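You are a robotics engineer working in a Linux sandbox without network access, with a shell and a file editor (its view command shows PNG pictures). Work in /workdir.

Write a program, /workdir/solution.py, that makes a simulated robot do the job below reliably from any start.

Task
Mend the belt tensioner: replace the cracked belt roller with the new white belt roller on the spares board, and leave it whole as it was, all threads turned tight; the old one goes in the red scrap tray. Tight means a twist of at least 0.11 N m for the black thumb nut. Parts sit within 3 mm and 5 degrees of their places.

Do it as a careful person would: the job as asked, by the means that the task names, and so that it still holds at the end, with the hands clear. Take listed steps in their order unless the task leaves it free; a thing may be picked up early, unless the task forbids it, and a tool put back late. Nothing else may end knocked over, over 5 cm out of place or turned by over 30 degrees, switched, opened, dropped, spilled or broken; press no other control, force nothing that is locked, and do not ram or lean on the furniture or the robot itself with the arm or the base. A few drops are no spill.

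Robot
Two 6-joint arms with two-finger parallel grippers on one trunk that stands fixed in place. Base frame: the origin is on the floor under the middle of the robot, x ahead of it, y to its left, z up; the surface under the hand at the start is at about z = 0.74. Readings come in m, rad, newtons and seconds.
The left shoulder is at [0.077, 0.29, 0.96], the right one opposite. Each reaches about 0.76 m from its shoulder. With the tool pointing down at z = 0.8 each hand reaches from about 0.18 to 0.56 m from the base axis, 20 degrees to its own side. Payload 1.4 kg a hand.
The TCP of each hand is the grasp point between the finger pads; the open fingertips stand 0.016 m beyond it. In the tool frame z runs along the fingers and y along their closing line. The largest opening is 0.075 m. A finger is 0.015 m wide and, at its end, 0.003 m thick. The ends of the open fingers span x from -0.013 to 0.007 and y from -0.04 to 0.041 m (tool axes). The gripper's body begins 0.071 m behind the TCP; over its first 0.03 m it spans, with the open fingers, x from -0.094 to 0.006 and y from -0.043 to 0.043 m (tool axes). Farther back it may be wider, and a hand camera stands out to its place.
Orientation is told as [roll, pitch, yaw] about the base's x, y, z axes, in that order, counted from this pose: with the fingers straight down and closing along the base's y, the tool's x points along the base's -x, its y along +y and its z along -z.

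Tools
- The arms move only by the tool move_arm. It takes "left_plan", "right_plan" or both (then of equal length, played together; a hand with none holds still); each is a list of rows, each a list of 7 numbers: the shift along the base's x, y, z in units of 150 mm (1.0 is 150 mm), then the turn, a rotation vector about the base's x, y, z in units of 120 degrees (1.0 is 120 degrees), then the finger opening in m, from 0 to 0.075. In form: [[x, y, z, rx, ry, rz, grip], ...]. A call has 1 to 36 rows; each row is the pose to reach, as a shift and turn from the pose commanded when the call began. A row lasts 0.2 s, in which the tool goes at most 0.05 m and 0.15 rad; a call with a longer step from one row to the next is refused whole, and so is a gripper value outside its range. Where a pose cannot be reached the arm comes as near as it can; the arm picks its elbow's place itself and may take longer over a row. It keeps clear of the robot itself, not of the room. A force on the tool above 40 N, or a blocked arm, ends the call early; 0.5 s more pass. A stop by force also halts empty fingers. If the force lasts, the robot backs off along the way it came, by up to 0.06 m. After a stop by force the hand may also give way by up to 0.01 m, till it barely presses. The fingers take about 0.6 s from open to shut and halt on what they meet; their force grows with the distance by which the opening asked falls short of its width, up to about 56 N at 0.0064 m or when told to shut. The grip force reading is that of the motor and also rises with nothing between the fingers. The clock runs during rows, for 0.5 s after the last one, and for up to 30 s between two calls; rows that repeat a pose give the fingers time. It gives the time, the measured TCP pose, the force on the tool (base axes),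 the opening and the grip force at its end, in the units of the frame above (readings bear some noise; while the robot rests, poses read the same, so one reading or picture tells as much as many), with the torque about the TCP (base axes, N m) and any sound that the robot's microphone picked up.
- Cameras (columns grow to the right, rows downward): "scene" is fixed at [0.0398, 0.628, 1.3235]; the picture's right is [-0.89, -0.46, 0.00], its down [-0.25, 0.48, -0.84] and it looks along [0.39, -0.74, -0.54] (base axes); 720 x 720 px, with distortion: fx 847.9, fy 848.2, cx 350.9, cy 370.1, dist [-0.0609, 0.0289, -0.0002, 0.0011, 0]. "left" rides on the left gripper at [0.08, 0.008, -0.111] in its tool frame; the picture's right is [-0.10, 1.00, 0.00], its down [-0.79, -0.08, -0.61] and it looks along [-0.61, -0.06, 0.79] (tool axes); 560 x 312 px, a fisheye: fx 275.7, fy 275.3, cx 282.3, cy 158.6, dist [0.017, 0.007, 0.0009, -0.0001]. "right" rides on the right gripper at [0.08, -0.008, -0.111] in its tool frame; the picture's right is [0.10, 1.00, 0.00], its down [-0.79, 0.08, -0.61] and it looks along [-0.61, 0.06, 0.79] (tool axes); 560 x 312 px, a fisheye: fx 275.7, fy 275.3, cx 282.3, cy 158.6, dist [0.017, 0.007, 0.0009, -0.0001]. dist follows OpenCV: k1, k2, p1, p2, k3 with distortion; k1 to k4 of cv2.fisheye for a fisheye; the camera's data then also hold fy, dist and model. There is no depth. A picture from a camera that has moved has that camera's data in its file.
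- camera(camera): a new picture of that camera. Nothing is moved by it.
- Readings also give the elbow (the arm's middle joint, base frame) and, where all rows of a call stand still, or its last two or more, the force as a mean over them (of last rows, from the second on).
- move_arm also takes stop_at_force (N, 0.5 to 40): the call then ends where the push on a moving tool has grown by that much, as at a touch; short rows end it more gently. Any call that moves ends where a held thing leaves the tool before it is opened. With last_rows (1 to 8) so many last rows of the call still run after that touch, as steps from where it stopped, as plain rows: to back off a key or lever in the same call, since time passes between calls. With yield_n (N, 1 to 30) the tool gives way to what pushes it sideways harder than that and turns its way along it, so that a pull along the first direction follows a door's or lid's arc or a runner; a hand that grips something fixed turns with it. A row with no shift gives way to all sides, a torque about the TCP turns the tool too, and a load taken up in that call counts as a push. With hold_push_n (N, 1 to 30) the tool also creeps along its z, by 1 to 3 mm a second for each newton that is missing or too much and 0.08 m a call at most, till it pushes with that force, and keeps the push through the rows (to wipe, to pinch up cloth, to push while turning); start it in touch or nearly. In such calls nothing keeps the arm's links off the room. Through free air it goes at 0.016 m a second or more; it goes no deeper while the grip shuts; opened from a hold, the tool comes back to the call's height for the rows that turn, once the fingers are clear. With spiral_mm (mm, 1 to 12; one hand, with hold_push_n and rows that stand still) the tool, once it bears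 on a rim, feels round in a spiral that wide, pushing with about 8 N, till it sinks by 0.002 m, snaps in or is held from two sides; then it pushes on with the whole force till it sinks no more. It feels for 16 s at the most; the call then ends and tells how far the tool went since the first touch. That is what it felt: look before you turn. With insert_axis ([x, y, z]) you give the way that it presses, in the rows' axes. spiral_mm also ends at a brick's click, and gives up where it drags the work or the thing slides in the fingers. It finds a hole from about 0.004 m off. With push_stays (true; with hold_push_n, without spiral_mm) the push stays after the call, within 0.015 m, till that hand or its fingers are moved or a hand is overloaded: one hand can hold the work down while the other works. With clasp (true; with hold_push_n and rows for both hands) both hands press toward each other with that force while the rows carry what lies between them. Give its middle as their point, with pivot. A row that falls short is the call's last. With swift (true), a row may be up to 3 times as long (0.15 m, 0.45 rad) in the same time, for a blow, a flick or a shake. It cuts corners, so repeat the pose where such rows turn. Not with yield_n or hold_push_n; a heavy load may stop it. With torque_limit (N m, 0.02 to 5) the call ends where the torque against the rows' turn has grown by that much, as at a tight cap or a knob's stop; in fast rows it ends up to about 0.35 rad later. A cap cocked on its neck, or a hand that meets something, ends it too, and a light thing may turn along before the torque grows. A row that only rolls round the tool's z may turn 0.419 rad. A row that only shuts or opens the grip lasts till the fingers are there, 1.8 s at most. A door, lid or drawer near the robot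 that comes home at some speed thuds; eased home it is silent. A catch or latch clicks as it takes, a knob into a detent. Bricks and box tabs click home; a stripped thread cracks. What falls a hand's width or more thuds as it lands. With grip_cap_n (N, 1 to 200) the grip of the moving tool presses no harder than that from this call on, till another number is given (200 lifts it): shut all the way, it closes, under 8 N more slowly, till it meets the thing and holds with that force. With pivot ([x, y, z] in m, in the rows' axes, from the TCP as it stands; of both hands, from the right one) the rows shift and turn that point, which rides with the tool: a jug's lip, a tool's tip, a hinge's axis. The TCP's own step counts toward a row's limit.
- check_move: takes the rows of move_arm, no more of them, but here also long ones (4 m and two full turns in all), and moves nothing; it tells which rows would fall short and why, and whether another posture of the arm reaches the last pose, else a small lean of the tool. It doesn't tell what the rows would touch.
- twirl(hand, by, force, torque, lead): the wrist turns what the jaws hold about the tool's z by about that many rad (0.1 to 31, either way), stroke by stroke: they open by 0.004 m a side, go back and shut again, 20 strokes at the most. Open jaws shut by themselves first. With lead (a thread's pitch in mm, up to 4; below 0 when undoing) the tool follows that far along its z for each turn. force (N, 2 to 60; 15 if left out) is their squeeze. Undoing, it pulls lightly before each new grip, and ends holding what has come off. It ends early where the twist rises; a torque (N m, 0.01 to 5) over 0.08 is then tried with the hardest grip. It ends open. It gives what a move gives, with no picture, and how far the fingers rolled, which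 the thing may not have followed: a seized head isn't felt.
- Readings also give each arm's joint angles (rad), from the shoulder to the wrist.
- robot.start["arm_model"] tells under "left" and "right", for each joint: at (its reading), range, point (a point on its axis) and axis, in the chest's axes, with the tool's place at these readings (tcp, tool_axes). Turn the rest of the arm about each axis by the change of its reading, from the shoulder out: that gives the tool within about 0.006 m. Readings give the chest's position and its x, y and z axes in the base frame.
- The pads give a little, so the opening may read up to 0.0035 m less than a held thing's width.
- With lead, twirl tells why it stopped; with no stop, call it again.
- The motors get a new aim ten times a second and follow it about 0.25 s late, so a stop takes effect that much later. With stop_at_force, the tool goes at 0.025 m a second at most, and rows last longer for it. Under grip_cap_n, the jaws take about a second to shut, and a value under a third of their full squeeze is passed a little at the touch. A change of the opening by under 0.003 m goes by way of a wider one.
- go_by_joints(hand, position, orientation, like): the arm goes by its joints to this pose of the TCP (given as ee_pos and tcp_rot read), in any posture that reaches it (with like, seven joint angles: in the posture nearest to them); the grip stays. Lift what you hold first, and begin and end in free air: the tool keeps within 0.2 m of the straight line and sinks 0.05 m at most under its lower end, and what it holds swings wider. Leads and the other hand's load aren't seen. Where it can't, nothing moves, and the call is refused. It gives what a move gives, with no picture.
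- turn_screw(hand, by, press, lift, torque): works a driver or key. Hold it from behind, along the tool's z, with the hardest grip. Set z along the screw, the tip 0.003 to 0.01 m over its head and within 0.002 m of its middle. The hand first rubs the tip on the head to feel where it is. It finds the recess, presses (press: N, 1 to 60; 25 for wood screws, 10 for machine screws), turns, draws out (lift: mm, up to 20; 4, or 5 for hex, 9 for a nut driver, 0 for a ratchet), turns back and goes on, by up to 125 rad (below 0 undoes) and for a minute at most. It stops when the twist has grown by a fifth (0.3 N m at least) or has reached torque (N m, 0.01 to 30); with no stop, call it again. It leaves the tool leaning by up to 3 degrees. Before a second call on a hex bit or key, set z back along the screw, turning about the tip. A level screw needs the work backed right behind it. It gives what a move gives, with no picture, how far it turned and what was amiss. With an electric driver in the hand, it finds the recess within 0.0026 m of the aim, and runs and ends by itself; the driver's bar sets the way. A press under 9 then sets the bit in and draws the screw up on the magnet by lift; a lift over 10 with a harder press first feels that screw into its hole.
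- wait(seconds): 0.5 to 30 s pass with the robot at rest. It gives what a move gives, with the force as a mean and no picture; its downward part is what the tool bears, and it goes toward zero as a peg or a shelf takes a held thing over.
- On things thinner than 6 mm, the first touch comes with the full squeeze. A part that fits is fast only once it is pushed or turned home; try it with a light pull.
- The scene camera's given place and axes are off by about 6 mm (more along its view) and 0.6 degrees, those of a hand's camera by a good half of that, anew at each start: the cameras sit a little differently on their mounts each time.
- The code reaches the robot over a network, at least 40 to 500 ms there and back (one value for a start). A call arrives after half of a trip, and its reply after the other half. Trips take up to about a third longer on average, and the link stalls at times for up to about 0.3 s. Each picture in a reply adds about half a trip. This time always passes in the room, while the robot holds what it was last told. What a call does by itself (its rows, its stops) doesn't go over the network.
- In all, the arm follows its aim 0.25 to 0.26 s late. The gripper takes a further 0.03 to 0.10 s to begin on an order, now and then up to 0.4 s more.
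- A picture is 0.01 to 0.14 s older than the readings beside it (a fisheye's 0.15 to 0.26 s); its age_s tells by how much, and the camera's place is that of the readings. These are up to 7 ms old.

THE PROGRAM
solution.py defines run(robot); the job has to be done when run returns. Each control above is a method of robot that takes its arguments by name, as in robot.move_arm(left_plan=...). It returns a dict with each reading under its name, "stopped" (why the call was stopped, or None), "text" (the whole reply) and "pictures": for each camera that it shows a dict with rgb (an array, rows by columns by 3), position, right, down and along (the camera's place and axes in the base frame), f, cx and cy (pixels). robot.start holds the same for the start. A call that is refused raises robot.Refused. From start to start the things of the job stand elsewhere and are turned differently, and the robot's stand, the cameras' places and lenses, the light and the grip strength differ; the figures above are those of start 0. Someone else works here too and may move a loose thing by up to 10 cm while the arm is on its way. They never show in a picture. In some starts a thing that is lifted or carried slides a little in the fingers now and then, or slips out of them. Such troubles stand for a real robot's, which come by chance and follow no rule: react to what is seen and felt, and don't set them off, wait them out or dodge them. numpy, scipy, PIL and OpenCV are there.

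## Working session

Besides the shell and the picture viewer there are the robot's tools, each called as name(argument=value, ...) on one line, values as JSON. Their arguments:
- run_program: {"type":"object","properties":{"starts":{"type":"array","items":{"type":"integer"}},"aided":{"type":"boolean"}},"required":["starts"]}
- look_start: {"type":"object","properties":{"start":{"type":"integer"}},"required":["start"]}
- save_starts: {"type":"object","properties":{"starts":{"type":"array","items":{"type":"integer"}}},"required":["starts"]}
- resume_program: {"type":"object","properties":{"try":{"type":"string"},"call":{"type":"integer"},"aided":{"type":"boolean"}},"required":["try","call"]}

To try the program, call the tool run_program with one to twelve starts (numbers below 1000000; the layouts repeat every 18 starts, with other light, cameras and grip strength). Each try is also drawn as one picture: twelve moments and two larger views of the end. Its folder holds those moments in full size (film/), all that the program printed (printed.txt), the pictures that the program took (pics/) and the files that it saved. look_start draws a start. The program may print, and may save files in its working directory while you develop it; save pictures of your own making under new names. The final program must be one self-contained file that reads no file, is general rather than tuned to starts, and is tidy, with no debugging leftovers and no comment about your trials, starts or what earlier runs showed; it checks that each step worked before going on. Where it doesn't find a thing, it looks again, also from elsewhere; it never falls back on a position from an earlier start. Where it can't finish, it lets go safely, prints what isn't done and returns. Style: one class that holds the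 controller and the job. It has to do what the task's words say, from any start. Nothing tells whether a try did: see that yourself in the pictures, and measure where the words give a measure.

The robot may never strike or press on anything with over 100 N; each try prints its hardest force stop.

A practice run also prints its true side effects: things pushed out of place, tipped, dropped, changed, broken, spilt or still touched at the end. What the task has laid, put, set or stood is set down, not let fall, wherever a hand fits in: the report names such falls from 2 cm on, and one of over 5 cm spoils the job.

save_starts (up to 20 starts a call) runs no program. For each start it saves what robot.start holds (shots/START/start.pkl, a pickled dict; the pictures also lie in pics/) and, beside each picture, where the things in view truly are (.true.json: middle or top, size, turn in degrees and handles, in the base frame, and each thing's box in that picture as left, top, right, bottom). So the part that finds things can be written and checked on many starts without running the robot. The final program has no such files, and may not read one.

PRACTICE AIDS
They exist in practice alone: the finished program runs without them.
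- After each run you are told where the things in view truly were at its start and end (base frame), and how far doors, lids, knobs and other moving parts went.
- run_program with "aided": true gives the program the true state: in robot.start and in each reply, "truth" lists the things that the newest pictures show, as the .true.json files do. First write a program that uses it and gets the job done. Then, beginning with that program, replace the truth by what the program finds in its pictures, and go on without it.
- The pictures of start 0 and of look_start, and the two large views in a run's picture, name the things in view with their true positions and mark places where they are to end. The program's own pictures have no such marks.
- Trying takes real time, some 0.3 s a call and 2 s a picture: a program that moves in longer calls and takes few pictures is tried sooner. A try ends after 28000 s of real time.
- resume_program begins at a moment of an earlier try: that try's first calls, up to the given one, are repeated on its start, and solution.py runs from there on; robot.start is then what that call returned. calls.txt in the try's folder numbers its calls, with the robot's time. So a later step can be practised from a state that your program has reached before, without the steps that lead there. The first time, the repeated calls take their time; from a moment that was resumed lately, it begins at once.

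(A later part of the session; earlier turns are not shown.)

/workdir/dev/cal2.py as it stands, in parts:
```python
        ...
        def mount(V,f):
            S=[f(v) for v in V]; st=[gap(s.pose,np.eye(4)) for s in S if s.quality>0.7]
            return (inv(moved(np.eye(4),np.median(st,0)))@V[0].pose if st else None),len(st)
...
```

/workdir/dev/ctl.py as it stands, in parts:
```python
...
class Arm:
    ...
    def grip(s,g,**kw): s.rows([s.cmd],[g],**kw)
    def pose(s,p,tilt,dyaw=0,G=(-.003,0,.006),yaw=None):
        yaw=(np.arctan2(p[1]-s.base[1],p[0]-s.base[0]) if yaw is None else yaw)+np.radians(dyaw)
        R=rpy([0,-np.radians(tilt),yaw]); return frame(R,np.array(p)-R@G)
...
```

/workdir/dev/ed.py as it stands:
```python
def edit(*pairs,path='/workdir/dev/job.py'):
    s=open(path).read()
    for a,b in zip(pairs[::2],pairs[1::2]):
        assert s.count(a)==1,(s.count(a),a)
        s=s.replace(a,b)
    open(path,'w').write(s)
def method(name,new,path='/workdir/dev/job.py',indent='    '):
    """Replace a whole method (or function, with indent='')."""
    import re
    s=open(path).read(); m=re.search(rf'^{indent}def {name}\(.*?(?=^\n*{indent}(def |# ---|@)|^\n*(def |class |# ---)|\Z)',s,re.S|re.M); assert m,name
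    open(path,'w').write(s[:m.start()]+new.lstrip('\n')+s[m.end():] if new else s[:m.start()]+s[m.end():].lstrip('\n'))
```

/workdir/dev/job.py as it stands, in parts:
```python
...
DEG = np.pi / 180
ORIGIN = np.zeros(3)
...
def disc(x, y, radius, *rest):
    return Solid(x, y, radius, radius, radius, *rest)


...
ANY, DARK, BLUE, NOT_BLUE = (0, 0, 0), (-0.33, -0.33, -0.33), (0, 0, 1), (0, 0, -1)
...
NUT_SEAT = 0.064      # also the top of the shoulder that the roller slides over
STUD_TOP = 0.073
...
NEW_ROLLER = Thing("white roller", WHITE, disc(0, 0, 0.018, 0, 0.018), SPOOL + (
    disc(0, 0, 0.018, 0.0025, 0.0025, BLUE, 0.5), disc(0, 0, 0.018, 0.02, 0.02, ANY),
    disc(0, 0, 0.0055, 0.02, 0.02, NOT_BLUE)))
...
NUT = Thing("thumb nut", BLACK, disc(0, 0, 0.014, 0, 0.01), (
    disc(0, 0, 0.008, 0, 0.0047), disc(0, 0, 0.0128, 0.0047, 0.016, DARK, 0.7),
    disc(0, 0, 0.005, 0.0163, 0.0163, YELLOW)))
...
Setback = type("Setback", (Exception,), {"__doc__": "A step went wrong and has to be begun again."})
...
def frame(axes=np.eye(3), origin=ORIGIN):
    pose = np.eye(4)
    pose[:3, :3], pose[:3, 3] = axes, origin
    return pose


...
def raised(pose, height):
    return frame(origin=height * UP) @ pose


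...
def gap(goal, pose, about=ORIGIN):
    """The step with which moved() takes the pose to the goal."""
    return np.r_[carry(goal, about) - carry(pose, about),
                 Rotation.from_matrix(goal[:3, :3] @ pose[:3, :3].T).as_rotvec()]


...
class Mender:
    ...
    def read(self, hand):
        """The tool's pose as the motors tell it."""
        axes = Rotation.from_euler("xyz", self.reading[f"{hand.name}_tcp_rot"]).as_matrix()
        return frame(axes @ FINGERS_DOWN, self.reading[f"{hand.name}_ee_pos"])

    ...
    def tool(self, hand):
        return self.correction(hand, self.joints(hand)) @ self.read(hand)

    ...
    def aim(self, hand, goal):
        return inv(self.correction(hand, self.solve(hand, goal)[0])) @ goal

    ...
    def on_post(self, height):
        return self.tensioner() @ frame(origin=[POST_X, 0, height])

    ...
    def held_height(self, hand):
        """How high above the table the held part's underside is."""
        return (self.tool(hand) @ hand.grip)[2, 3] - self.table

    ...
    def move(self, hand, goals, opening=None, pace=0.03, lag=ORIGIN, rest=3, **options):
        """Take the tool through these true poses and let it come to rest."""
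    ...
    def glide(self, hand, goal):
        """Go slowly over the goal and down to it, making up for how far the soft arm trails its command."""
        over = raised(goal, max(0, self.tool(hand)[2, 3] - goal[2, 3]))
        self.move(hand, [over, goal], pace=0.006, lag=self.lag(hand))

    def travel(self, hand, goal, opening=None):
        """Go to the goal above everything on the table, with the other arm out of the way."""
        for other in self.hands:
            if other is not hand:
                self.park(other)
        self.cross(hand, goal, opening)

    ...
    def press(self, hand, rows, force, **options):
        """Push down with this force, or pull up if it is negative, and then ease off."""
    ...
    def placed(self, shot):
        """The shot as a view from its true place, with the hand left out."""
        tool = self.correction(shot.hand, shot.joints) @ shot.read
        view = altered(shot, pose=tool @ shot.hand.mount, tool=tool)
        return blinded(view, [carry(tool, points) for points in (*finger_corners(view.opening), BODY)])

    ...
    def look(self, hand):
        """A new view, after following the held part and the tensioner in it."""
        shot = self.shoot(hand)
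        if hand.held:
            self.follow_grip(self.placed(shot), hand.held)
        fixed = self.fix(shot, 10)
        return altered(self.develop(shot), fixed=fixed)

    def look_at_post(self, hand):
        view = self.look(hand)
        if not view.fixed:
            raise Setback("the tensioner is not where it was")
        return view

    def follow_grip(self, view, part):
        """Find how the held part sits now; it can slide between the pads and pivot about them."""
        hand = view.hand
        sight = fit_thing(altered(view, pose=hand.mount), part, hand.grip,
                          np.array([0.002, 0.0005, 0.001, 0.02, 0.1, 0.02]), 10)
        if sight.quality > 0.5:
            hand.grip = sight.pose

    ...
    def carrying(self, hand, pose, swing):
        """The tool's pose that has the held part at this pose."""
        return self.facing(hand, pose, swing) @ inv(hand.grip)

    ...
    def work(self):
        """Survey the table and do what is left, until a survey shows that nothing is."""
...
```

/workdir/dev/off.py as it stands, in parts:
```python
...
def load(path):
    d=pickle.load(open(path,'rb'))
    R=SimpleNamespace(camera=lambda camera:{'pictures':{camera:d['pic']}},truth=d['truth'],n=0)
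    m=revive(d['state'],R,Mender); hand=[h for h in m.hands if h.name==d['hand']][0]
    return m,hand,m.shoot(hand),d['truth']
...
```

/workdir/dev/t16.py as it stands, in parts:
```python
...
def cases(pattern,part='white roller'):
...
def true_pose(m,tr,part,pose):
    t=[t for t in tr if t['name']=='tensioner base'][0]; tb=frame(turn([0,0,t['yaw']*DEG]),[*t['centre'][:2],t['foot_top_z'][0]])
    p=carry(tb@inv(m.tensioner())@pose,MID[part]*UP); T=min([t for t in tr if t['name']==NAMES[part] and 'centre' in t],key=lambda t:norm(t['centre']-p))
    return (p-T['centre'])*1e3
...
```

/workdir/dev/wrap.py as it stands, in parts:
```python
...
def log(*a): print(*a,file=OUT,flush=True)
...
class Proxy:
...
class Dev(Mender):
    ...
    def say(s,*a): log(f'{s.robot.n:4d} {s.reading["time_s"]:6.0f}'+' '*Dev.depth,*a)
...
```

```bash
cd /workdir/dev; cat > t23.py <<'E'
from t16 import *
from t17 import truth_in_est
def scan(d):
    out=[]; inside=False; pressed=None; last=None
    try: L=open(d+'/log.txt').read().split('\n')
    except OSError: return out
    for l in L:
        if '> slip_over_stud' in l: inside=True; pressed=None
        elif ' > ' in l or '>>>' in l: inside=False
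        if inside and 'hold_push_n' in l:
            pressed='S' if 'spiral' in l else 'P'
            if pressed=='P' and "'hold_push_n': 4" in l: out.append(('pre',last))
        g=re.search(r'held (.*) est rel post \[(.*?)\].*true rel post \[(.*?)\]',l)
        if g:
            e,t=(np.array(g.group(k).split(),float) for k in (2,3)); last=np.hypot(*e[:2])
            if inside and pressed and (t[2]>62 if g.group(1)[0]=='w' else t[2]>71):
                n=int(l.split()[0]); m,h,shot,tr=load(f'{d}/v/{n:04d}.pkl'); v=m.look(h); P=v.tool@h.grip
                err=true_pose(m,tr,h.held,P); ray=P[:3,3]-v.pose[:3,3]; ex=min((P[2,3]-m.table-z for z in (STUD_TOP,NUT_SEAT)),key=abs)
                c=ray*ex/ray[2]*1e3; f=ray*[1,1,0]; f/=norm(f); out.append(('hit',g.group(1),d[-14:],n,t[2],e[2],err@f,c@f))
            pressed=None
    return out
R=sum(Pool(2).map(scan,sorted(glob.glob('/workdir/runs/01[5-9]_*')+glob.glob('/workdir/runs/02[0368]_*'))),[])
print('offset before the push: percentiles',np.percentile([r[1] for r in R if r[0]=='pre'],[50,80,90,95,100]))
A=np.array([r[6:] for r in R if r[0]=='hit' and r[1][0]=='w']); print(len(A),'roller along error rms',np.sqrt((A[:,0]**2).mean()).round(2),'max',np.abs(A[:,0]).max().round(1))
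for k in (.6,.8,1): B=A[:,0]-k*A[:,1]; print('gain',k,'mean %.2f rms %.2f max %.1f'%(B.mean(),np.sqrt((B**2).mean()),np.abs(B).max()))
for r in R:
    if r[0]=='hit' and r[1][0]=='t': print(*r[2:6],round(r[6],1),round(r[7],1))
E
python3 t23.py
```

```text
offset before the push: percentiles [0.8 1.3 1.9 2.  5.7]
42 roller along error rms 2.24 max 4.3
gain 0.6 mean -0.75 rms 1.41 max 3.2
gain 0.8 mean -0.51 rms 1.22 max 3.1
gain 1 mean -0.27 rms 1.11 max 2.9
ns/015_start15 205 73.0 71.9 1.3 0.8
uns/015_start8 203 72.0 71.6 1.1 1.1
019_start18333 220 74.0 75.1 -0.9 -2.2
20_start300006 479 73.0 71.5 1.3 1.2
20_start600013 259 73.0 71.1 3.3 1.6
20_start800011 255 73.0 71.1 2.4 1.4
```

```bash
cd /workdir; for a in "020_start600013 259" "020_start800011 255"; do set -- $a; grep -A9 -E "^ *$2 .*held thumb" runs/$1/log.txt | grep -v "fix \|grip q" | sed -E 's/ +/ /g' | cut -c1-150; echo; done
```

```text
 259 636 held thumb nut est rel post [ 0.2 0.5 71.1] err [-1.2 3.1 -1.9] true rel post [ 1.4 -2.6 73. ] tilt 0/1
 260 641 . r 21 at [-0.9 -0.2 79.6] lag [-0.3 0.9 -0.1] F [4.4, 1.6, 2.0] Tz 0.09 w 24.8 25.0 
 261 643 . r 1 at [-1.1 0.3 79.6] lag [-0.1 0.4 -0.1] F [-0.4, -0.7, 0.1] Tz -0.03 w 41.4 0.1 
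 262 645 . r 7 at [ 0.3 -1.7 112. ] lag [-1.5 2. 2.8] F [0.7, 1.3, -3.3] Tz -0.01 w 41.4 0.1 
 262 645 > inspect_post
 263 648 . r 14 at [ -6.7 -7.5 125. ] lag [0.6 3.9 2.1] F [2.2, 1.1, -1.6] Tz -0.03 w 74.5 0.0 
 264 648 STATE {'thumb nut': np.float64(69.1), 'white roller': 43.0} {'scrap tray': '<[305.5 110.1 739.5] 0>', 'spares board': '<[ 326. -266.7 739.9] 
 264 648 >>> screw_nut_down
 264 648 > plan_strokes [left right] [<[ 0.1 0. 19.5] 5> <[ 1.2 0. 19.3] 10> <[ 2.2 0. 19.1] 15> <[ 3.3 0. 18.7] 20> <[ 4.3 0. 18.3] 25>]

 255 561 held thumb nut est rel post [-0.1 -0.4 71.1] err [-0.8 2.2 -1.9] true rel post [ 0.7 -2.7 73. ] tilt 0/0
 256 566 . r 21 at [-0.6 0.4 82.6] lag [ 0.4 -0. -0.3] F [-0.3, 0.2, 0.2] Tz 0.09 w 24.4 24.8 
 257 568 . r 1 at [-1.3 1.1 82.7] lag [ 1.1 -0.7 -0.4] F [-0.4, -1.1, -0.5] Tz -0.03 w 42.6 0.1 
 258 570 . r 7 at [ -1.3 -1. 115.5] lag [-0.3 2.1 2.4] F [0.1, 1.0, -3.5] Tz -0.02 w 42.6 0.0 
 258 570 > inspect_post
 259 573 . r 14 at [ -5.8 -6.5 125.8] lag [-0.4 2.9 1.4] F [5.7, 2.2, -0.2] Tz -0.05 w 74.8 0.0 
 260 573 STATE {'thumb nut': np.float64(69.4), 'white roller': 43.0} {'scrap tray': '<[304.6 107.7 740.1] 0>', 'spares board': '<[ 323.8 -268.9 740.8]
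 260 573 >>> screw_nut_down
 260 573 > plan_strokes [left right] [<[ 0.1 0. 19.5] 5> <[ 1.2 0. 19.3] 10> <[ 2.2 0. 19.1] 15> <[ 3.3 0. 18.7] 20> <[ 4.3 0. 18.3] 25>]
```

```bash
cd /workdir/dev; python3 - <<'E'
from ed import *
method('slip_over_stud','''
    def depth_error(self, hand, view):
        """How far off the held part is seen along the line of sight, given that it bears on the post."""
        height = self.held_height(hand)
        excess = np.clip(min(height - STUD_TOP, height - NUT_SEAT, key=abs), -0.0035, 0.0035)
        ray = (view.tool @ hand.grip)[:3, 3] - view.pose[:3, 3]
        return ray * excess / ray[2]

    def slip_over_stud(self, hand, swing, rim):
        """Lower the held part over the stud until its hole has passed the rim at this height.

        Where it misses, the height at which it stops corrects the aim.
        """
        axis, error = hand.grip[:3, 2], ORIGIN

        def over_stud(height):
            return self.carrying(hand, frame(origin=error) @ self.on_post(STUD_TOP + height), swing)

        self.travel(hand, over_stud(0.035))
        for slack_mm in (2, 2, 2, 3, 3, 4, 5):
            depth = 0.0017 if error.any() else 0.0025
            for height in (0.02, 0.01, 0.003):
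                self.look_at_post(hand)
                self.glide(hand, over_stud(height))
            self.look_at_post(hand)
            for rows, options in ((10, {}), (3, {"spiral_mm": slack_mm + 1})):
                if norm(gap(over_stud(0), self.tool(hand), hand.grip[:3, 3])[:2]) > slack_mm / 1000:
                    break
                self.press(hand, rows, 4, **options)
                view = self.look_at_post(hand)
                if self.held_height(hand) < rim - depth:
                    return
                error = self.depth_error(hand, view)
            self.move(hand, [raised(self.tool(hand), STUD_TOP + 0.035 - self.held_height(hand))], pace=0.006)
            if hand.grip[:3, 2] @ axis < np.cos(10 * DEG):
                raise Setback(f"the {hand.held.name} has pivoted in the fingers")
        raise Setback(f"the {hand.held.name} does not go onto the post")
''')
E
awk 'length>110' job.py; grep -n "def slip_over_stud" -B3 job.py | head; grep -n "def stroke" -B3 job.py
cat > t24.py <<'E'
from t16 import *
C=cases('/workdir/runs/01[5-9]_*','thumb nut')+cases('/workdir/runs/02[0368]_*','thumb nut')
RAD=(.0128,.0127,.0126)
def one(c):
    d,ns=c; m,h,shot,tr=load(f'{d}/v/{ns[-1]:04d}.pkl'); g0=h.grip; v=m.look(h); out=[]
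    for r in RAD:
        th=NUT._replace(solids=(NUT.solids[0],disc(0,0,r,0.0047,0.016,DARK,0.7),NUT.solids[2])); h.grip=g0
        for _ in range(5): m.follow_grip(m.placed(shot),th)
        e=true_pose(m,tr,NUT,v.tool@h.grip); f=v.pose[:3,2]*[1,1,0]; f/=norm(f); out.append([e@f,e[2]])
    return out
A=np.array(Pool(2).map(one,C))
for k,r in enumerate(RAD): print(r,'along mean %.2f sd %.2f [%.1f %.1f] z %.2f sd %.2f'%(A[:,k,0].mean(),A[:,k,0].std(),A[:,k,0].min(),A[:,k,0].max(),A[:,k,1].mean(),A[:,k,1].std()))
E
python3 t24.py
```

```text
1151-        ray = (view.tool @ hand.grip)[:3, 3] - view.pose[:3, 3]
1152-        return ray * excess / ray[2]
1153-
1154:    def slip_over_stud(self, hand, swing, rim):
1181-                raise Setback(f"the {hand.held.name} has pivoted in the fingers")
1182-        raise Setback(f"the {hand.held.name} does not go onto the post")
1183-
1184:    def stroke(self, hand, grip, start, end, rise=0, **options):
0.0128 along mean 0.67 sd 0.92 [-1.2 3.5] z -0.72 sd 0.80
0.0127 along mean 0.40 sd 0.92 [-1.2 3.2] z -0.43 sd 0.76
0.0126 along mean 0.15 sd 0.94 [-1.5 2.9] z -0.17 sd 0.76
```

```bash
cd /workdir; cat > dev/bias.py <<'E'
"""Test: the held part is seen with a deliberate depth error."""
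from wrap import *
import wrap
class Biased(Dev):
    def follow_grip(s,view,part):
        h=view.hand; b=s.bias.get(part.name,0)
        if getattr(h,'told',None) is not None and h.told[0] is h.grip: h.grip=h.told[1]
        Dev.follow_grip(s,view,part); plain=h.grip
        ray=plain[:3,3]-h.mount[:3,3]; h.grip=frame(origin=b*ray/norm(ray))@plain; h.told=(h.grip,plain)
    def fit_new_roller(s): s.bias={NEW_ROLLER.name:s.b[0]}; Dev.fit_new_roller(s); s.bias={}
    def start_nut(s): s.bias={NUT.name:s.b[1]}; Dev.start_nut(s); s.bias={}
def go_biased(robot):
    rng=np.random.default_rng(int(abs(robot.start['left_ee_pos'][0]*1e4+robot.start['right_ee_pos'][1]*1e7)))
    try:
        m=Biased(Proxy(robot)); m.bias={}; m.b=rng.choice([-1,1],2)*[0.0045,0.0022]; log('BIAS',m.b*1e3)
        m.work(); m.say('END real',round(time.time()-T0),'cpu',round(time.process_time()))
    except Exception: log(traceback.format_exc()); print(traceback.format_exc()[-300:])
E
cat > solution.py <<'E'
import sys; sys.path.insert(0,'/workdir/dev')
from bias import *
def run(robot): go_biased(robot)
E
cat > dev/ins.py <<'E'
"""One line for each insertion: the touches, with true height, seen height and true offset."""
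import glob,re,sys,numpy as np
for d in sorted(glob.glob(f'/workdir/runs/{sys.argv[1]}_*')):
    out=[d.split('start')[-1]]; inside=False; pressed=None; pre=None
    for l in open(d+'/log.txt'):
        if l.startswith('BIAS'): out.append(l.strip()[5:])
        if '!!!' in l: out.append('!'+l.split('!!! ')[1].strip()[8:])
        if '> slip_over_stud' in l: inside=True; pressed=None; out.append('\n    '+('R' if '0.064' in l else 'N'))
        elif ' > ' in l or '>>>' in l: inside=False
        if inside and 'hold_push_n' in l: pressed='S' if 'spiral' in l else 'P'
        m=re.search(r'held (.*) est rel post \[(.*?)\].*true rel post \[(.*?)\]',l)
        if m and inside:
            e,t=(np.array(m.group(k).split(),float) for k in (2,3))
            if pressed: out.append(f'{pressed}{pre:.1f}>{t[2]:.0f}/{e[2]:.1f}')
            pressed=None; pre=np.hypot(*t[:2])
    print(*out)
E
```

```text
(no output)
```

run_program(starts=[218608,4810,564071,600013,800011,200002,2,352786], aided=true)

```text
start 218608: the program ran to its end; ended at 858 s after 334 calls; force stops 0; side effects: none; picture: runs/029_start218608/film.png
truly, at the start (base frame, m): tensioner base middle [0.389, 0.056, 0.776], turned -94.0 degrees; white belt roller middle [0.392, 0.094, 0.793], turned -94.0 degrees; white belt roller middle [0.483, 0.014, 0.75], turned 166.0 degrees; black thumb nut middle [0.392, 0.094, 0.812], turned -94.0 degrees; black thumb nut middle [0.387, 0.018, 0.812], turned -94.0 degrees; cracked belt roller middle [0.387, 0.018, 0.793], turned -94.0 degrees; red scrap tray top [0.455, 0.254, 0.744], turned 68.0 degrees; red scrap tray middle [0.455, 0.254, 0.755], turned -112.0 degrees; spares board middle [0.504, -0.162, 0.747], turned -60.0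 degrees
truly, at the end (base frame, m): tensioner base middle [0.39, 0.056, 0.776], turned -93.0 degrees; white belt roller middle [0.392, 0.094, 0.793], turned -93.0 degrees; white belt roller middle [0.387, 0.018, 0.793], turned -166.0 degrees; black thumb nut middle [0.392, 0.094, 0.812], turned -93.0 degrees; black thumb nut middle [0.387, 0.018, 0.812], turned -107.0 degrees; cracked belt roller middle [0.46, 0.252, 0.754], turned -20.0 degrees; red scrap tray top [0.455, 0.254, 0.744], turned 68.0 degrees; red scrap tray middle [0.455, 0.254, 0.755], turned -112.0 degrees; spares board middle [0.504, -0.162, 0.747], turned -60.0 degrees

start 4810: the program ran to its end; ended at 963 s after 384 calls; force stops 0; side effects: none; picture: runs/029_start4810/film.png
truly, at the start (base frame, m): tensioner base middle [0.519, 0.056, 0.776], turned -104.0 degrees; white belt roller middle [0.529, 0.093, 0.793], turned -104.0 degrees; white belt roller middle [0.44, -0.206, 0.75], turned 158.0 degrees; black thumb nut middle [0.529, 0.093, 0.812], turned -104.0 degrees; black thumb nut middle [0.51, 0.02, 0.812], turned -104.0 degrees; cracked belt roller middle [0.51, 0.02, 0.793], turned -104.0 degrees; red scrap tray top [0.453, 0.263, 0.744], turned 66.0 degrees; red scrap tray middle [0.453, 0.263, 0.755], turned -114.0 degrees; spares board middle [0.458, -0.111, 0.747], turned -88.0 degrees; belt tensioner leaflet middle [0.728, 0.087, 0.873], turned -85.0 degrees
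truly, at the end (base frame, m): tensioner base middle [0.52, 0.055, 0.776], turned -104.0 degrees; white belt roller middle [0.529, 0.092, 0.793], turned -103.0 degrees; white belt roller middle [0.511, 0.018, 0.793], turned -70.0 degrees; black thumb nut middle [0.529, 0.092, 0.812], turned -104.0 degrees; black thumb nut middle [0.511, 0.019, 0.812], turned -16.0 degrees; cracked belt roller middle [0.453, 0.263, 0.754], turned 35.0 degrees; red scrap tray top [0.454, 0.263, 0.744], turned 66.0 degrees; red scrap tray middle [0.454, 0.263, 0.755], turned -114.0 degrees; spares board middle [0.458, -0.111, 0.747], turned -88.0 degrees
Setback: the thumb nut is not where it was.

start 564071: the program ran to its end; ended at 814 s after 368 calls; force stops 0; side effects: none; picture: runs/029_start564071/film.png
truly, at the start (base frame, m): tensioner base middle [0.46, 0.049, 0.776], turned -44.0 degrees; white belt roller middle [0.433, 0.075, 0.793], turned -44.0 degrees; white belt roller middle [0.485, -0.174, 0.759], turned 91.0 degrees; black thumb nut middle [0.433, 0.075, 0.812], turned -44.0 degrees; black thumb nut middle [0.488, 0.022, 0.812], turned -44.0 degrees; cracked belt roller middle [0.488, 0.022, 0.793], turned -44.0 degrees; red scrap tray top [0.471, 0.259, 0.744], turned 108.0 degrees; red scrap tray middle [0.471, 0.259, 0.755], turned -72.0 degrees; spares board middle [0.482, -0.135, 0.747], turned -126.0 degrees
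truly, at the end (base frame, m): tensioner base middle [0.461, 0.048, 0.776], turned -44.0 degrees; white belt roller middle [0.433, 0.074, 0.793], turned -44.0 degrees; white belt roller middle [0.488, 0.022, 0.793], turned -103.0 degrees; black thumb nut middle [0.434, 0.074, 0.812], turned -44.0 degrees; black thumb nut middle [0.488, 0.022, 0.812], turned 20.0 degrees; cracked belt roller middle [0.473, 0.259, 0.754], turned -59.0 degrees; red scrap tray top [0.471, 0.259, 0.744], turned 108.0 degrees; red scrap tray middle [0.471, 0.259, 0.755], turned -72.0 degrees; spares board middle [0.482, -0.135, 0.747], turned -126.0 degrees

start 600013: the program ran to its end; ended at 830 s after 333 calls; force stops 0; side effects: none; picture: runs/029_start600013/film.png
truly, at the start (base frame, m): tensioner base middle [0.343, -0.093, 0.776], turned -80.0 degrees; white belt roller middle [0.336, -0.055, 0.793], turned -80.0 degrees; white belt roller middle [0.327, -0.386, 0.75], turned 12.0 degrees; black thumb nut middle [0.336, -0.055, 0.812], turned -80.0 degrees; black thumb nut middle [0.35, -0.13, 0.812], turned -80.0 degrees; cracked belt roller middle [0.35, -0.13, 0.793], turned -80.0 degrees; red scrap tray top [0.311, 0.115, 0.744], turned 101.0 degrees; spares board middle [0.335, -0.262, 0.747], turned -90.0 degrees; red scrap tray middle [0.311, 0.115, 0.755], turned -79.0 degrees; belt tensioner leaflet middle [0.622, -0.059, 0.873], turned -84.0 degrees
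truly, at the end (base frame, m): tensioner base middle [0.343, -0.093, 0.776], turned -80.0 degrees; white belt roller middle [0.337, -0.056, 0.793], turned -80.0 degrees; white belt roller middle [0.35, -0.13, 0.793], turned 143.0 degrees; black thumb nut middle [0.337, -0.056, 0.812], turned -80.0 degrees; black thumb nut middle [0.35, -0.13, 0.812], turned -54.0 degrees; cracked belt roller middle [0.314, 0.114, 0.754], turned -10.0 degrees; red scrap tray top [0.311, 0.115, 0.744], turned 101.0 degrees; spares board middle [0.335, -0.262, 0.747], turned -90.0 degrees; orange t-shirt middle [0.553, 0.442, 0.788], its own corners (two of the hem, then the upper outer ends) [[0.647, 0.451, 0.748], [0.543, 0.423, 0.746], [0.634, 0.571, 0.756], [0.622, 0.383, 0.745]], the middle of its top edge [0.443, 0.475, 0.748], 12% lying open; red scrap tray middle [0.311, 0.115, 0.755], turned -79.0 degrees

start 800011: the program ran to its end; ended at 1148 s after 513 calls; force stops 0; side effects: none; picture: runs/029_start800011/film.png
truly, at the start (base frame, m): tensioner base middle [0.343, -0.093, 0.776], turned -80.0 degrees; white belt roller middle [0.336, -0.055, 0.793], turned -80.0 degrees; white belt roller middle [0.327, -0.386, 0.75], turned 12.0 degrees; black thumb nut middle [0.336, -0.055, 0.812], turned -80.0 degrees; black thumb nut middle [0.35, -0.13, 0.812], turned -80.0 degrees; cracked belt roller middle [0.35, -0.13, 0.793], turned -80.0 degrees; red scrap tray top [0.311, 0.115, 0.744], turned 101.0 degrees; spares board middle [0.335, -0.262, 0.747], turned -90.0 degrees; red scrap tray middle [0.311, 0.115, 0.755], turned -79.0 degrees; belt tensioner leaflet middle [0.622, -0.059, 0.873], turned -84.0 degrees
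truly, at the end (base frame, m): tensioner base middle [0.346, -0.094, 0.776], turned -78.0 degrees; white belt roller middle [0.338, -0.057, 0.793], turned -78.0 degrees; white belt roller middle [0.354, -0.131, 0.793], turned -119.0 degrees; black thumb nut middle [0.338, -0.057, 0.812], turned -78.0 degrees; black thumb nut middle [0.354, -0.131, 0.812], turned -137.0 degrees; cracked belt roller middle [0.312, 0.115, 0.754], turned -8.0 degrees; red scrap tray top [0.311, 0.115, 0.744], turned 101.0 degrees; spares board middle [0.335, -0.262, 0.747], turned -90.0 degrees; orange t-shirt middle [0.553, 0.442, 0.788], its own corners (two of the hem, then the upper outer ends) [[0.647, 0.451, 0.748], [0.543, 0.423, 0.746], [0.634, 0.571, 0.756], [0.622, 0.383, 0.745]], the middle of its top edge [0.443, 0.475, 0.748], 12% lying open; red scrap tray middle [0.311, 0.115, 0.755], turned -79.0 degrees
Setback: the white roller has pivoted in the fingers.
Setback: the white roller is not where it was.

start 200002: the program ran to its end; ended at 945 s after 403 calls; force stops 0; side effects: none; picture: runs/029_start200002/film.png
truly, at the start (base frame, m): tensioner base middle [0.519, 0.056, 0.776], turned -104.0 degrees; white belt roller middle [0.529, 0.093, 0.793], turned -104.0 degrees; white belt roller middle [0.44, -0.206, 0.75], turned 158.0 degrees; black thumb nut middle [0.529, 0.093, 0.812], turned -104.0 degrees; black thumb nut middle [0.51, 0.02, 0.812], turned -104.0 degrees; cracked belt roller middle [0.51, 0.02, 0.793], turned -104.0 degrees; red scrap tray top [0.453, 0.263, 0.744], turned 66.0 degrees; spares board middle [0.458, -0.111, 0.747], turned -88.0 degrees; red scrap tray middle [0.453, 0.263, 0.755], turned -114.0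 degrees
truly, at the end (base frame, m): tensioner base middle [0.519, 0.056, 0.776], turned -104.0 degrees; white belt roller middle [0.528, 0.093, 0.793], turned -104.0 degrees; white belt roller middle [0.51, 0.019, 0.793], turned 160.0 degrees; black thumb nut middle [0.528, 0.093, 0.812], turned -104.0 degrees; black thumb nut middle [0.51, 0.019, 0.812], turned -68.0 degrees; cracked belt roller middle [0.456, 0.264, 0.754], turned 47.0 degrees; red scrap tray top [0.454, 0.263, 0.744], turned 66.0 degrees; red scrap tray middle [0.454, 0.263, 0.755], turned -114.0 degrees; spares board middle [0.458, -0.111, 0.747], turned -88.0 degrees
Setback: the thumb nut is not where it was.

start 2: the program ran to its end; ended at 842 s after 380 calls; force stops 0; side effects: none; picture: runs/029_start2/film.png
truly, at the start (base frame, m): tensioner base middle [0.484, 0.002, 0.776], turned -91.0 degrees; white belt roller middle [0.484, 0.04, 0.793], turned -91.0 degrees; white belt roller middle [0.351, -0.197, 0.759], turned -97.0 degrees; black thumb nut middle [0.484, 0.04, 0.812], turned -91.0 degrees; black thumb nut middle [0.483, -0.036, 0.812], turned -91.0 degrees; cracked belt roller middle [0.483, -0.036, 0.793], turned -91.0 degrees; red scrap tray top [0.356, 0.189, 0.744], turned 65.0 degrees; spares board middle [0.404, -0.166, 0.747], turned -88.0 degrees; red scrap tray middle [0.356, 0.189, 0.755], turned -115.0 degrees; belt tensioner leaflet middle [0.681, -0.061, 0.873], turned -96.0 degrees; orange t-shirt middle [0.603, 0.542, 0.788], its own corners (two of the hem, then the upper outer ends) [[0.697, 0.551, 0.748], [0.593, 0.523, 0.746], [0.684, 0.671, 0.756], [0.672, 0.483, 0.745]], the middle of its top edge [0.493, 0.575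, 0.748], 12% lying open
truly, at the end (base frame, m): tensioner base middle [0.485, 0.001, 0.776], turned -90.0 degrees; white belt roller middle [0.485, 0.039, 0.793], turned -90.0 degrees; white belt roller middle [0.484, -0.037, 0.793], turned -78.0 degrees; black thumb nut middle [0.485, 0.039, 0.812], turned -90.0 degrees; black thumb nut middle [0.484, -0.037, 0.812], turned -60.0 degrees; cracked belt roller middle [0.357, 0.188, 0.754], turned -163.0 degrees; red scrap tray top [0.356, 0.189, 0.744], turned 65.0 degrees; red scrap tray middle [0.356, 0.189, 0.755], turned -115.0 degrees; spares board middle [0.404, -0.166, 0.747], turned -88.0 degrees; orange t-shirt middle [0.603, 0.542, 0.788], its own corners (two of the hem, then the upper outer ends) [[0.697, 0.551, 0.748], [0.593, 0.523, 0.746], [0.684, 0.671, 0.756], [0.672, 0.483, 0.745]], the middle of its top edge [0.493, 0.575, 0.748], 12% lying open

start 352786: the program ran to its end; ended at 1137 s after 427 calls; force stops 0; side effects: none; picture: runs/029_start352786/film.png
truly, at the start (base frame, m): tensioner base middle [0.519, 0.056, 0.776], turned -104.0 degrees; white belt roller middle [0.529, 0.093, 0.793], turned -104.0 degrees; white belt roller middle [0.44, -0.206, 0.75], turned 158.0 degrees; black thumb nut middle [0.529, 0.093, 0.812], turned -104.0 degrees; black thumb nut middle [0.51, 0.02, 0.812], turned -104.0 degrees; cracked belt roller middle [0.51, 0.02, 0.793], turned -104.0 degrees; red scrap tray top [0.453, 0.263, 0.744], turned 66.0 degrees; red scrap tray middle [0.453, 0.263, 0.755], turned -114.0 degrees; spares board middle [0.458, -0.111, 0.747], turned -88.0 degrees; belt tensioner leaflet middle [0.728, 0.087, 0.873], turned -85.0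 degrees
truly, at the end (base frame, m): tensioner base middle [0.52, 0.056, 0.776], turned -104.0 degrees; white belt roller middle [0.529, 0.093, 0.793], turned -104.0 degrees; white belt roller middle [0.51, 0.019, 0.793], turned 67.0 degrees; black thumb nut middle [0.529, 0.093, 0.812], turned -104.0 degrees; black thumb nut middle [0.511, 0.019, 0.812], turned -4.0 degrees; cracked belt roller middle [0.453, 0.264, 0.754], turned 100.0 degrees; red scrap tray top [0.454, 0.263, 0.744], turned 66.0 degrees; red scrap tray middle [0.454, 0.263, 0.755], turned -114.0 degrees; spares board middle [0.458, -0.111, 0.747], turned -88.0 degrees
Setback: the white roller is not where it was.
```

```bash
cd /workdir; cp dev/job_v27.py solution.py; N=$(ls runs | tail -1 | cut -c1-3); python3 dev/ins.py $N
```

```text
2 [-4.5 -2.2] 
    R P3.1>64/67.4 P0.7>57/59.9 
    N P1.2>70/70.6 P4.2>73/74.1 P1.2>70/70.6
200002 [-4.5  2.2] 
    R P5.7>73/76.3 P1.2>44/46.7 !the thumb nut is not where it was 
    N P4.0>73/70.3
218608 [4.5 2.2] 
    R P2.3>60/57.6 
    N P0.1>70/67.7
352786 [-4.5  2.2] !the white roller is not where it was 
    R P4.3>72/74.9 P1.5>44/46.1 
    N P3.8>75/72.9 S2.1>70/67.9
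4810 [4.5 2.2] 
    R P2.8>63/61.4 !the thumb nut is not where it was 
    N P1.8>72/70.5 S1.4>70/68.3
564071 [-4.5  2.2] 
    R P3.7>64/66.6 P0.2>49/52.0 
    N P4.8>74/71.7 S3.0>70/67.6
600013 [ 4.5 -2.2] 
    R P1.6>65/63.2 S2.1>43/41.0 
    N P1.5>70/70.5 S0.6>70/70.0
800011 [-4.5  2.2] 
    R P4.2>64/67.3 S3.3>64/67.7 P2.2>62/66.7 P3.2>64/68.6 P10.0>72/76.9 P2.2>64/67.6 S2.2>64/67.7 !the white roller has pivoted in the fingers !the white roller is not where it was 
    R P3.2>64/67.6 S2.2>64/67.5 P1.2>61/64.9 P3.3>64/68.3 S2.4>64/68.5 P1.2>61/65.9 S0.2>43/47.9 
    N P4.0>73/69.6
```

```bash
cd /workdir; cp dev/job.py dev/job_v30.py; cp dev/job.py solution.py; python3 -c "
import random; random.seed(3030)
L=[16,16,1,2,3,4,5,7,9,11,15,17]
print([18*random.randrange(300,55000)+l for l in L])"
```

```text
[273832, 370636, 894943, 989570, 715863, 104170, 36347, 377647, 555309, 962453, 406977, 540665]
```

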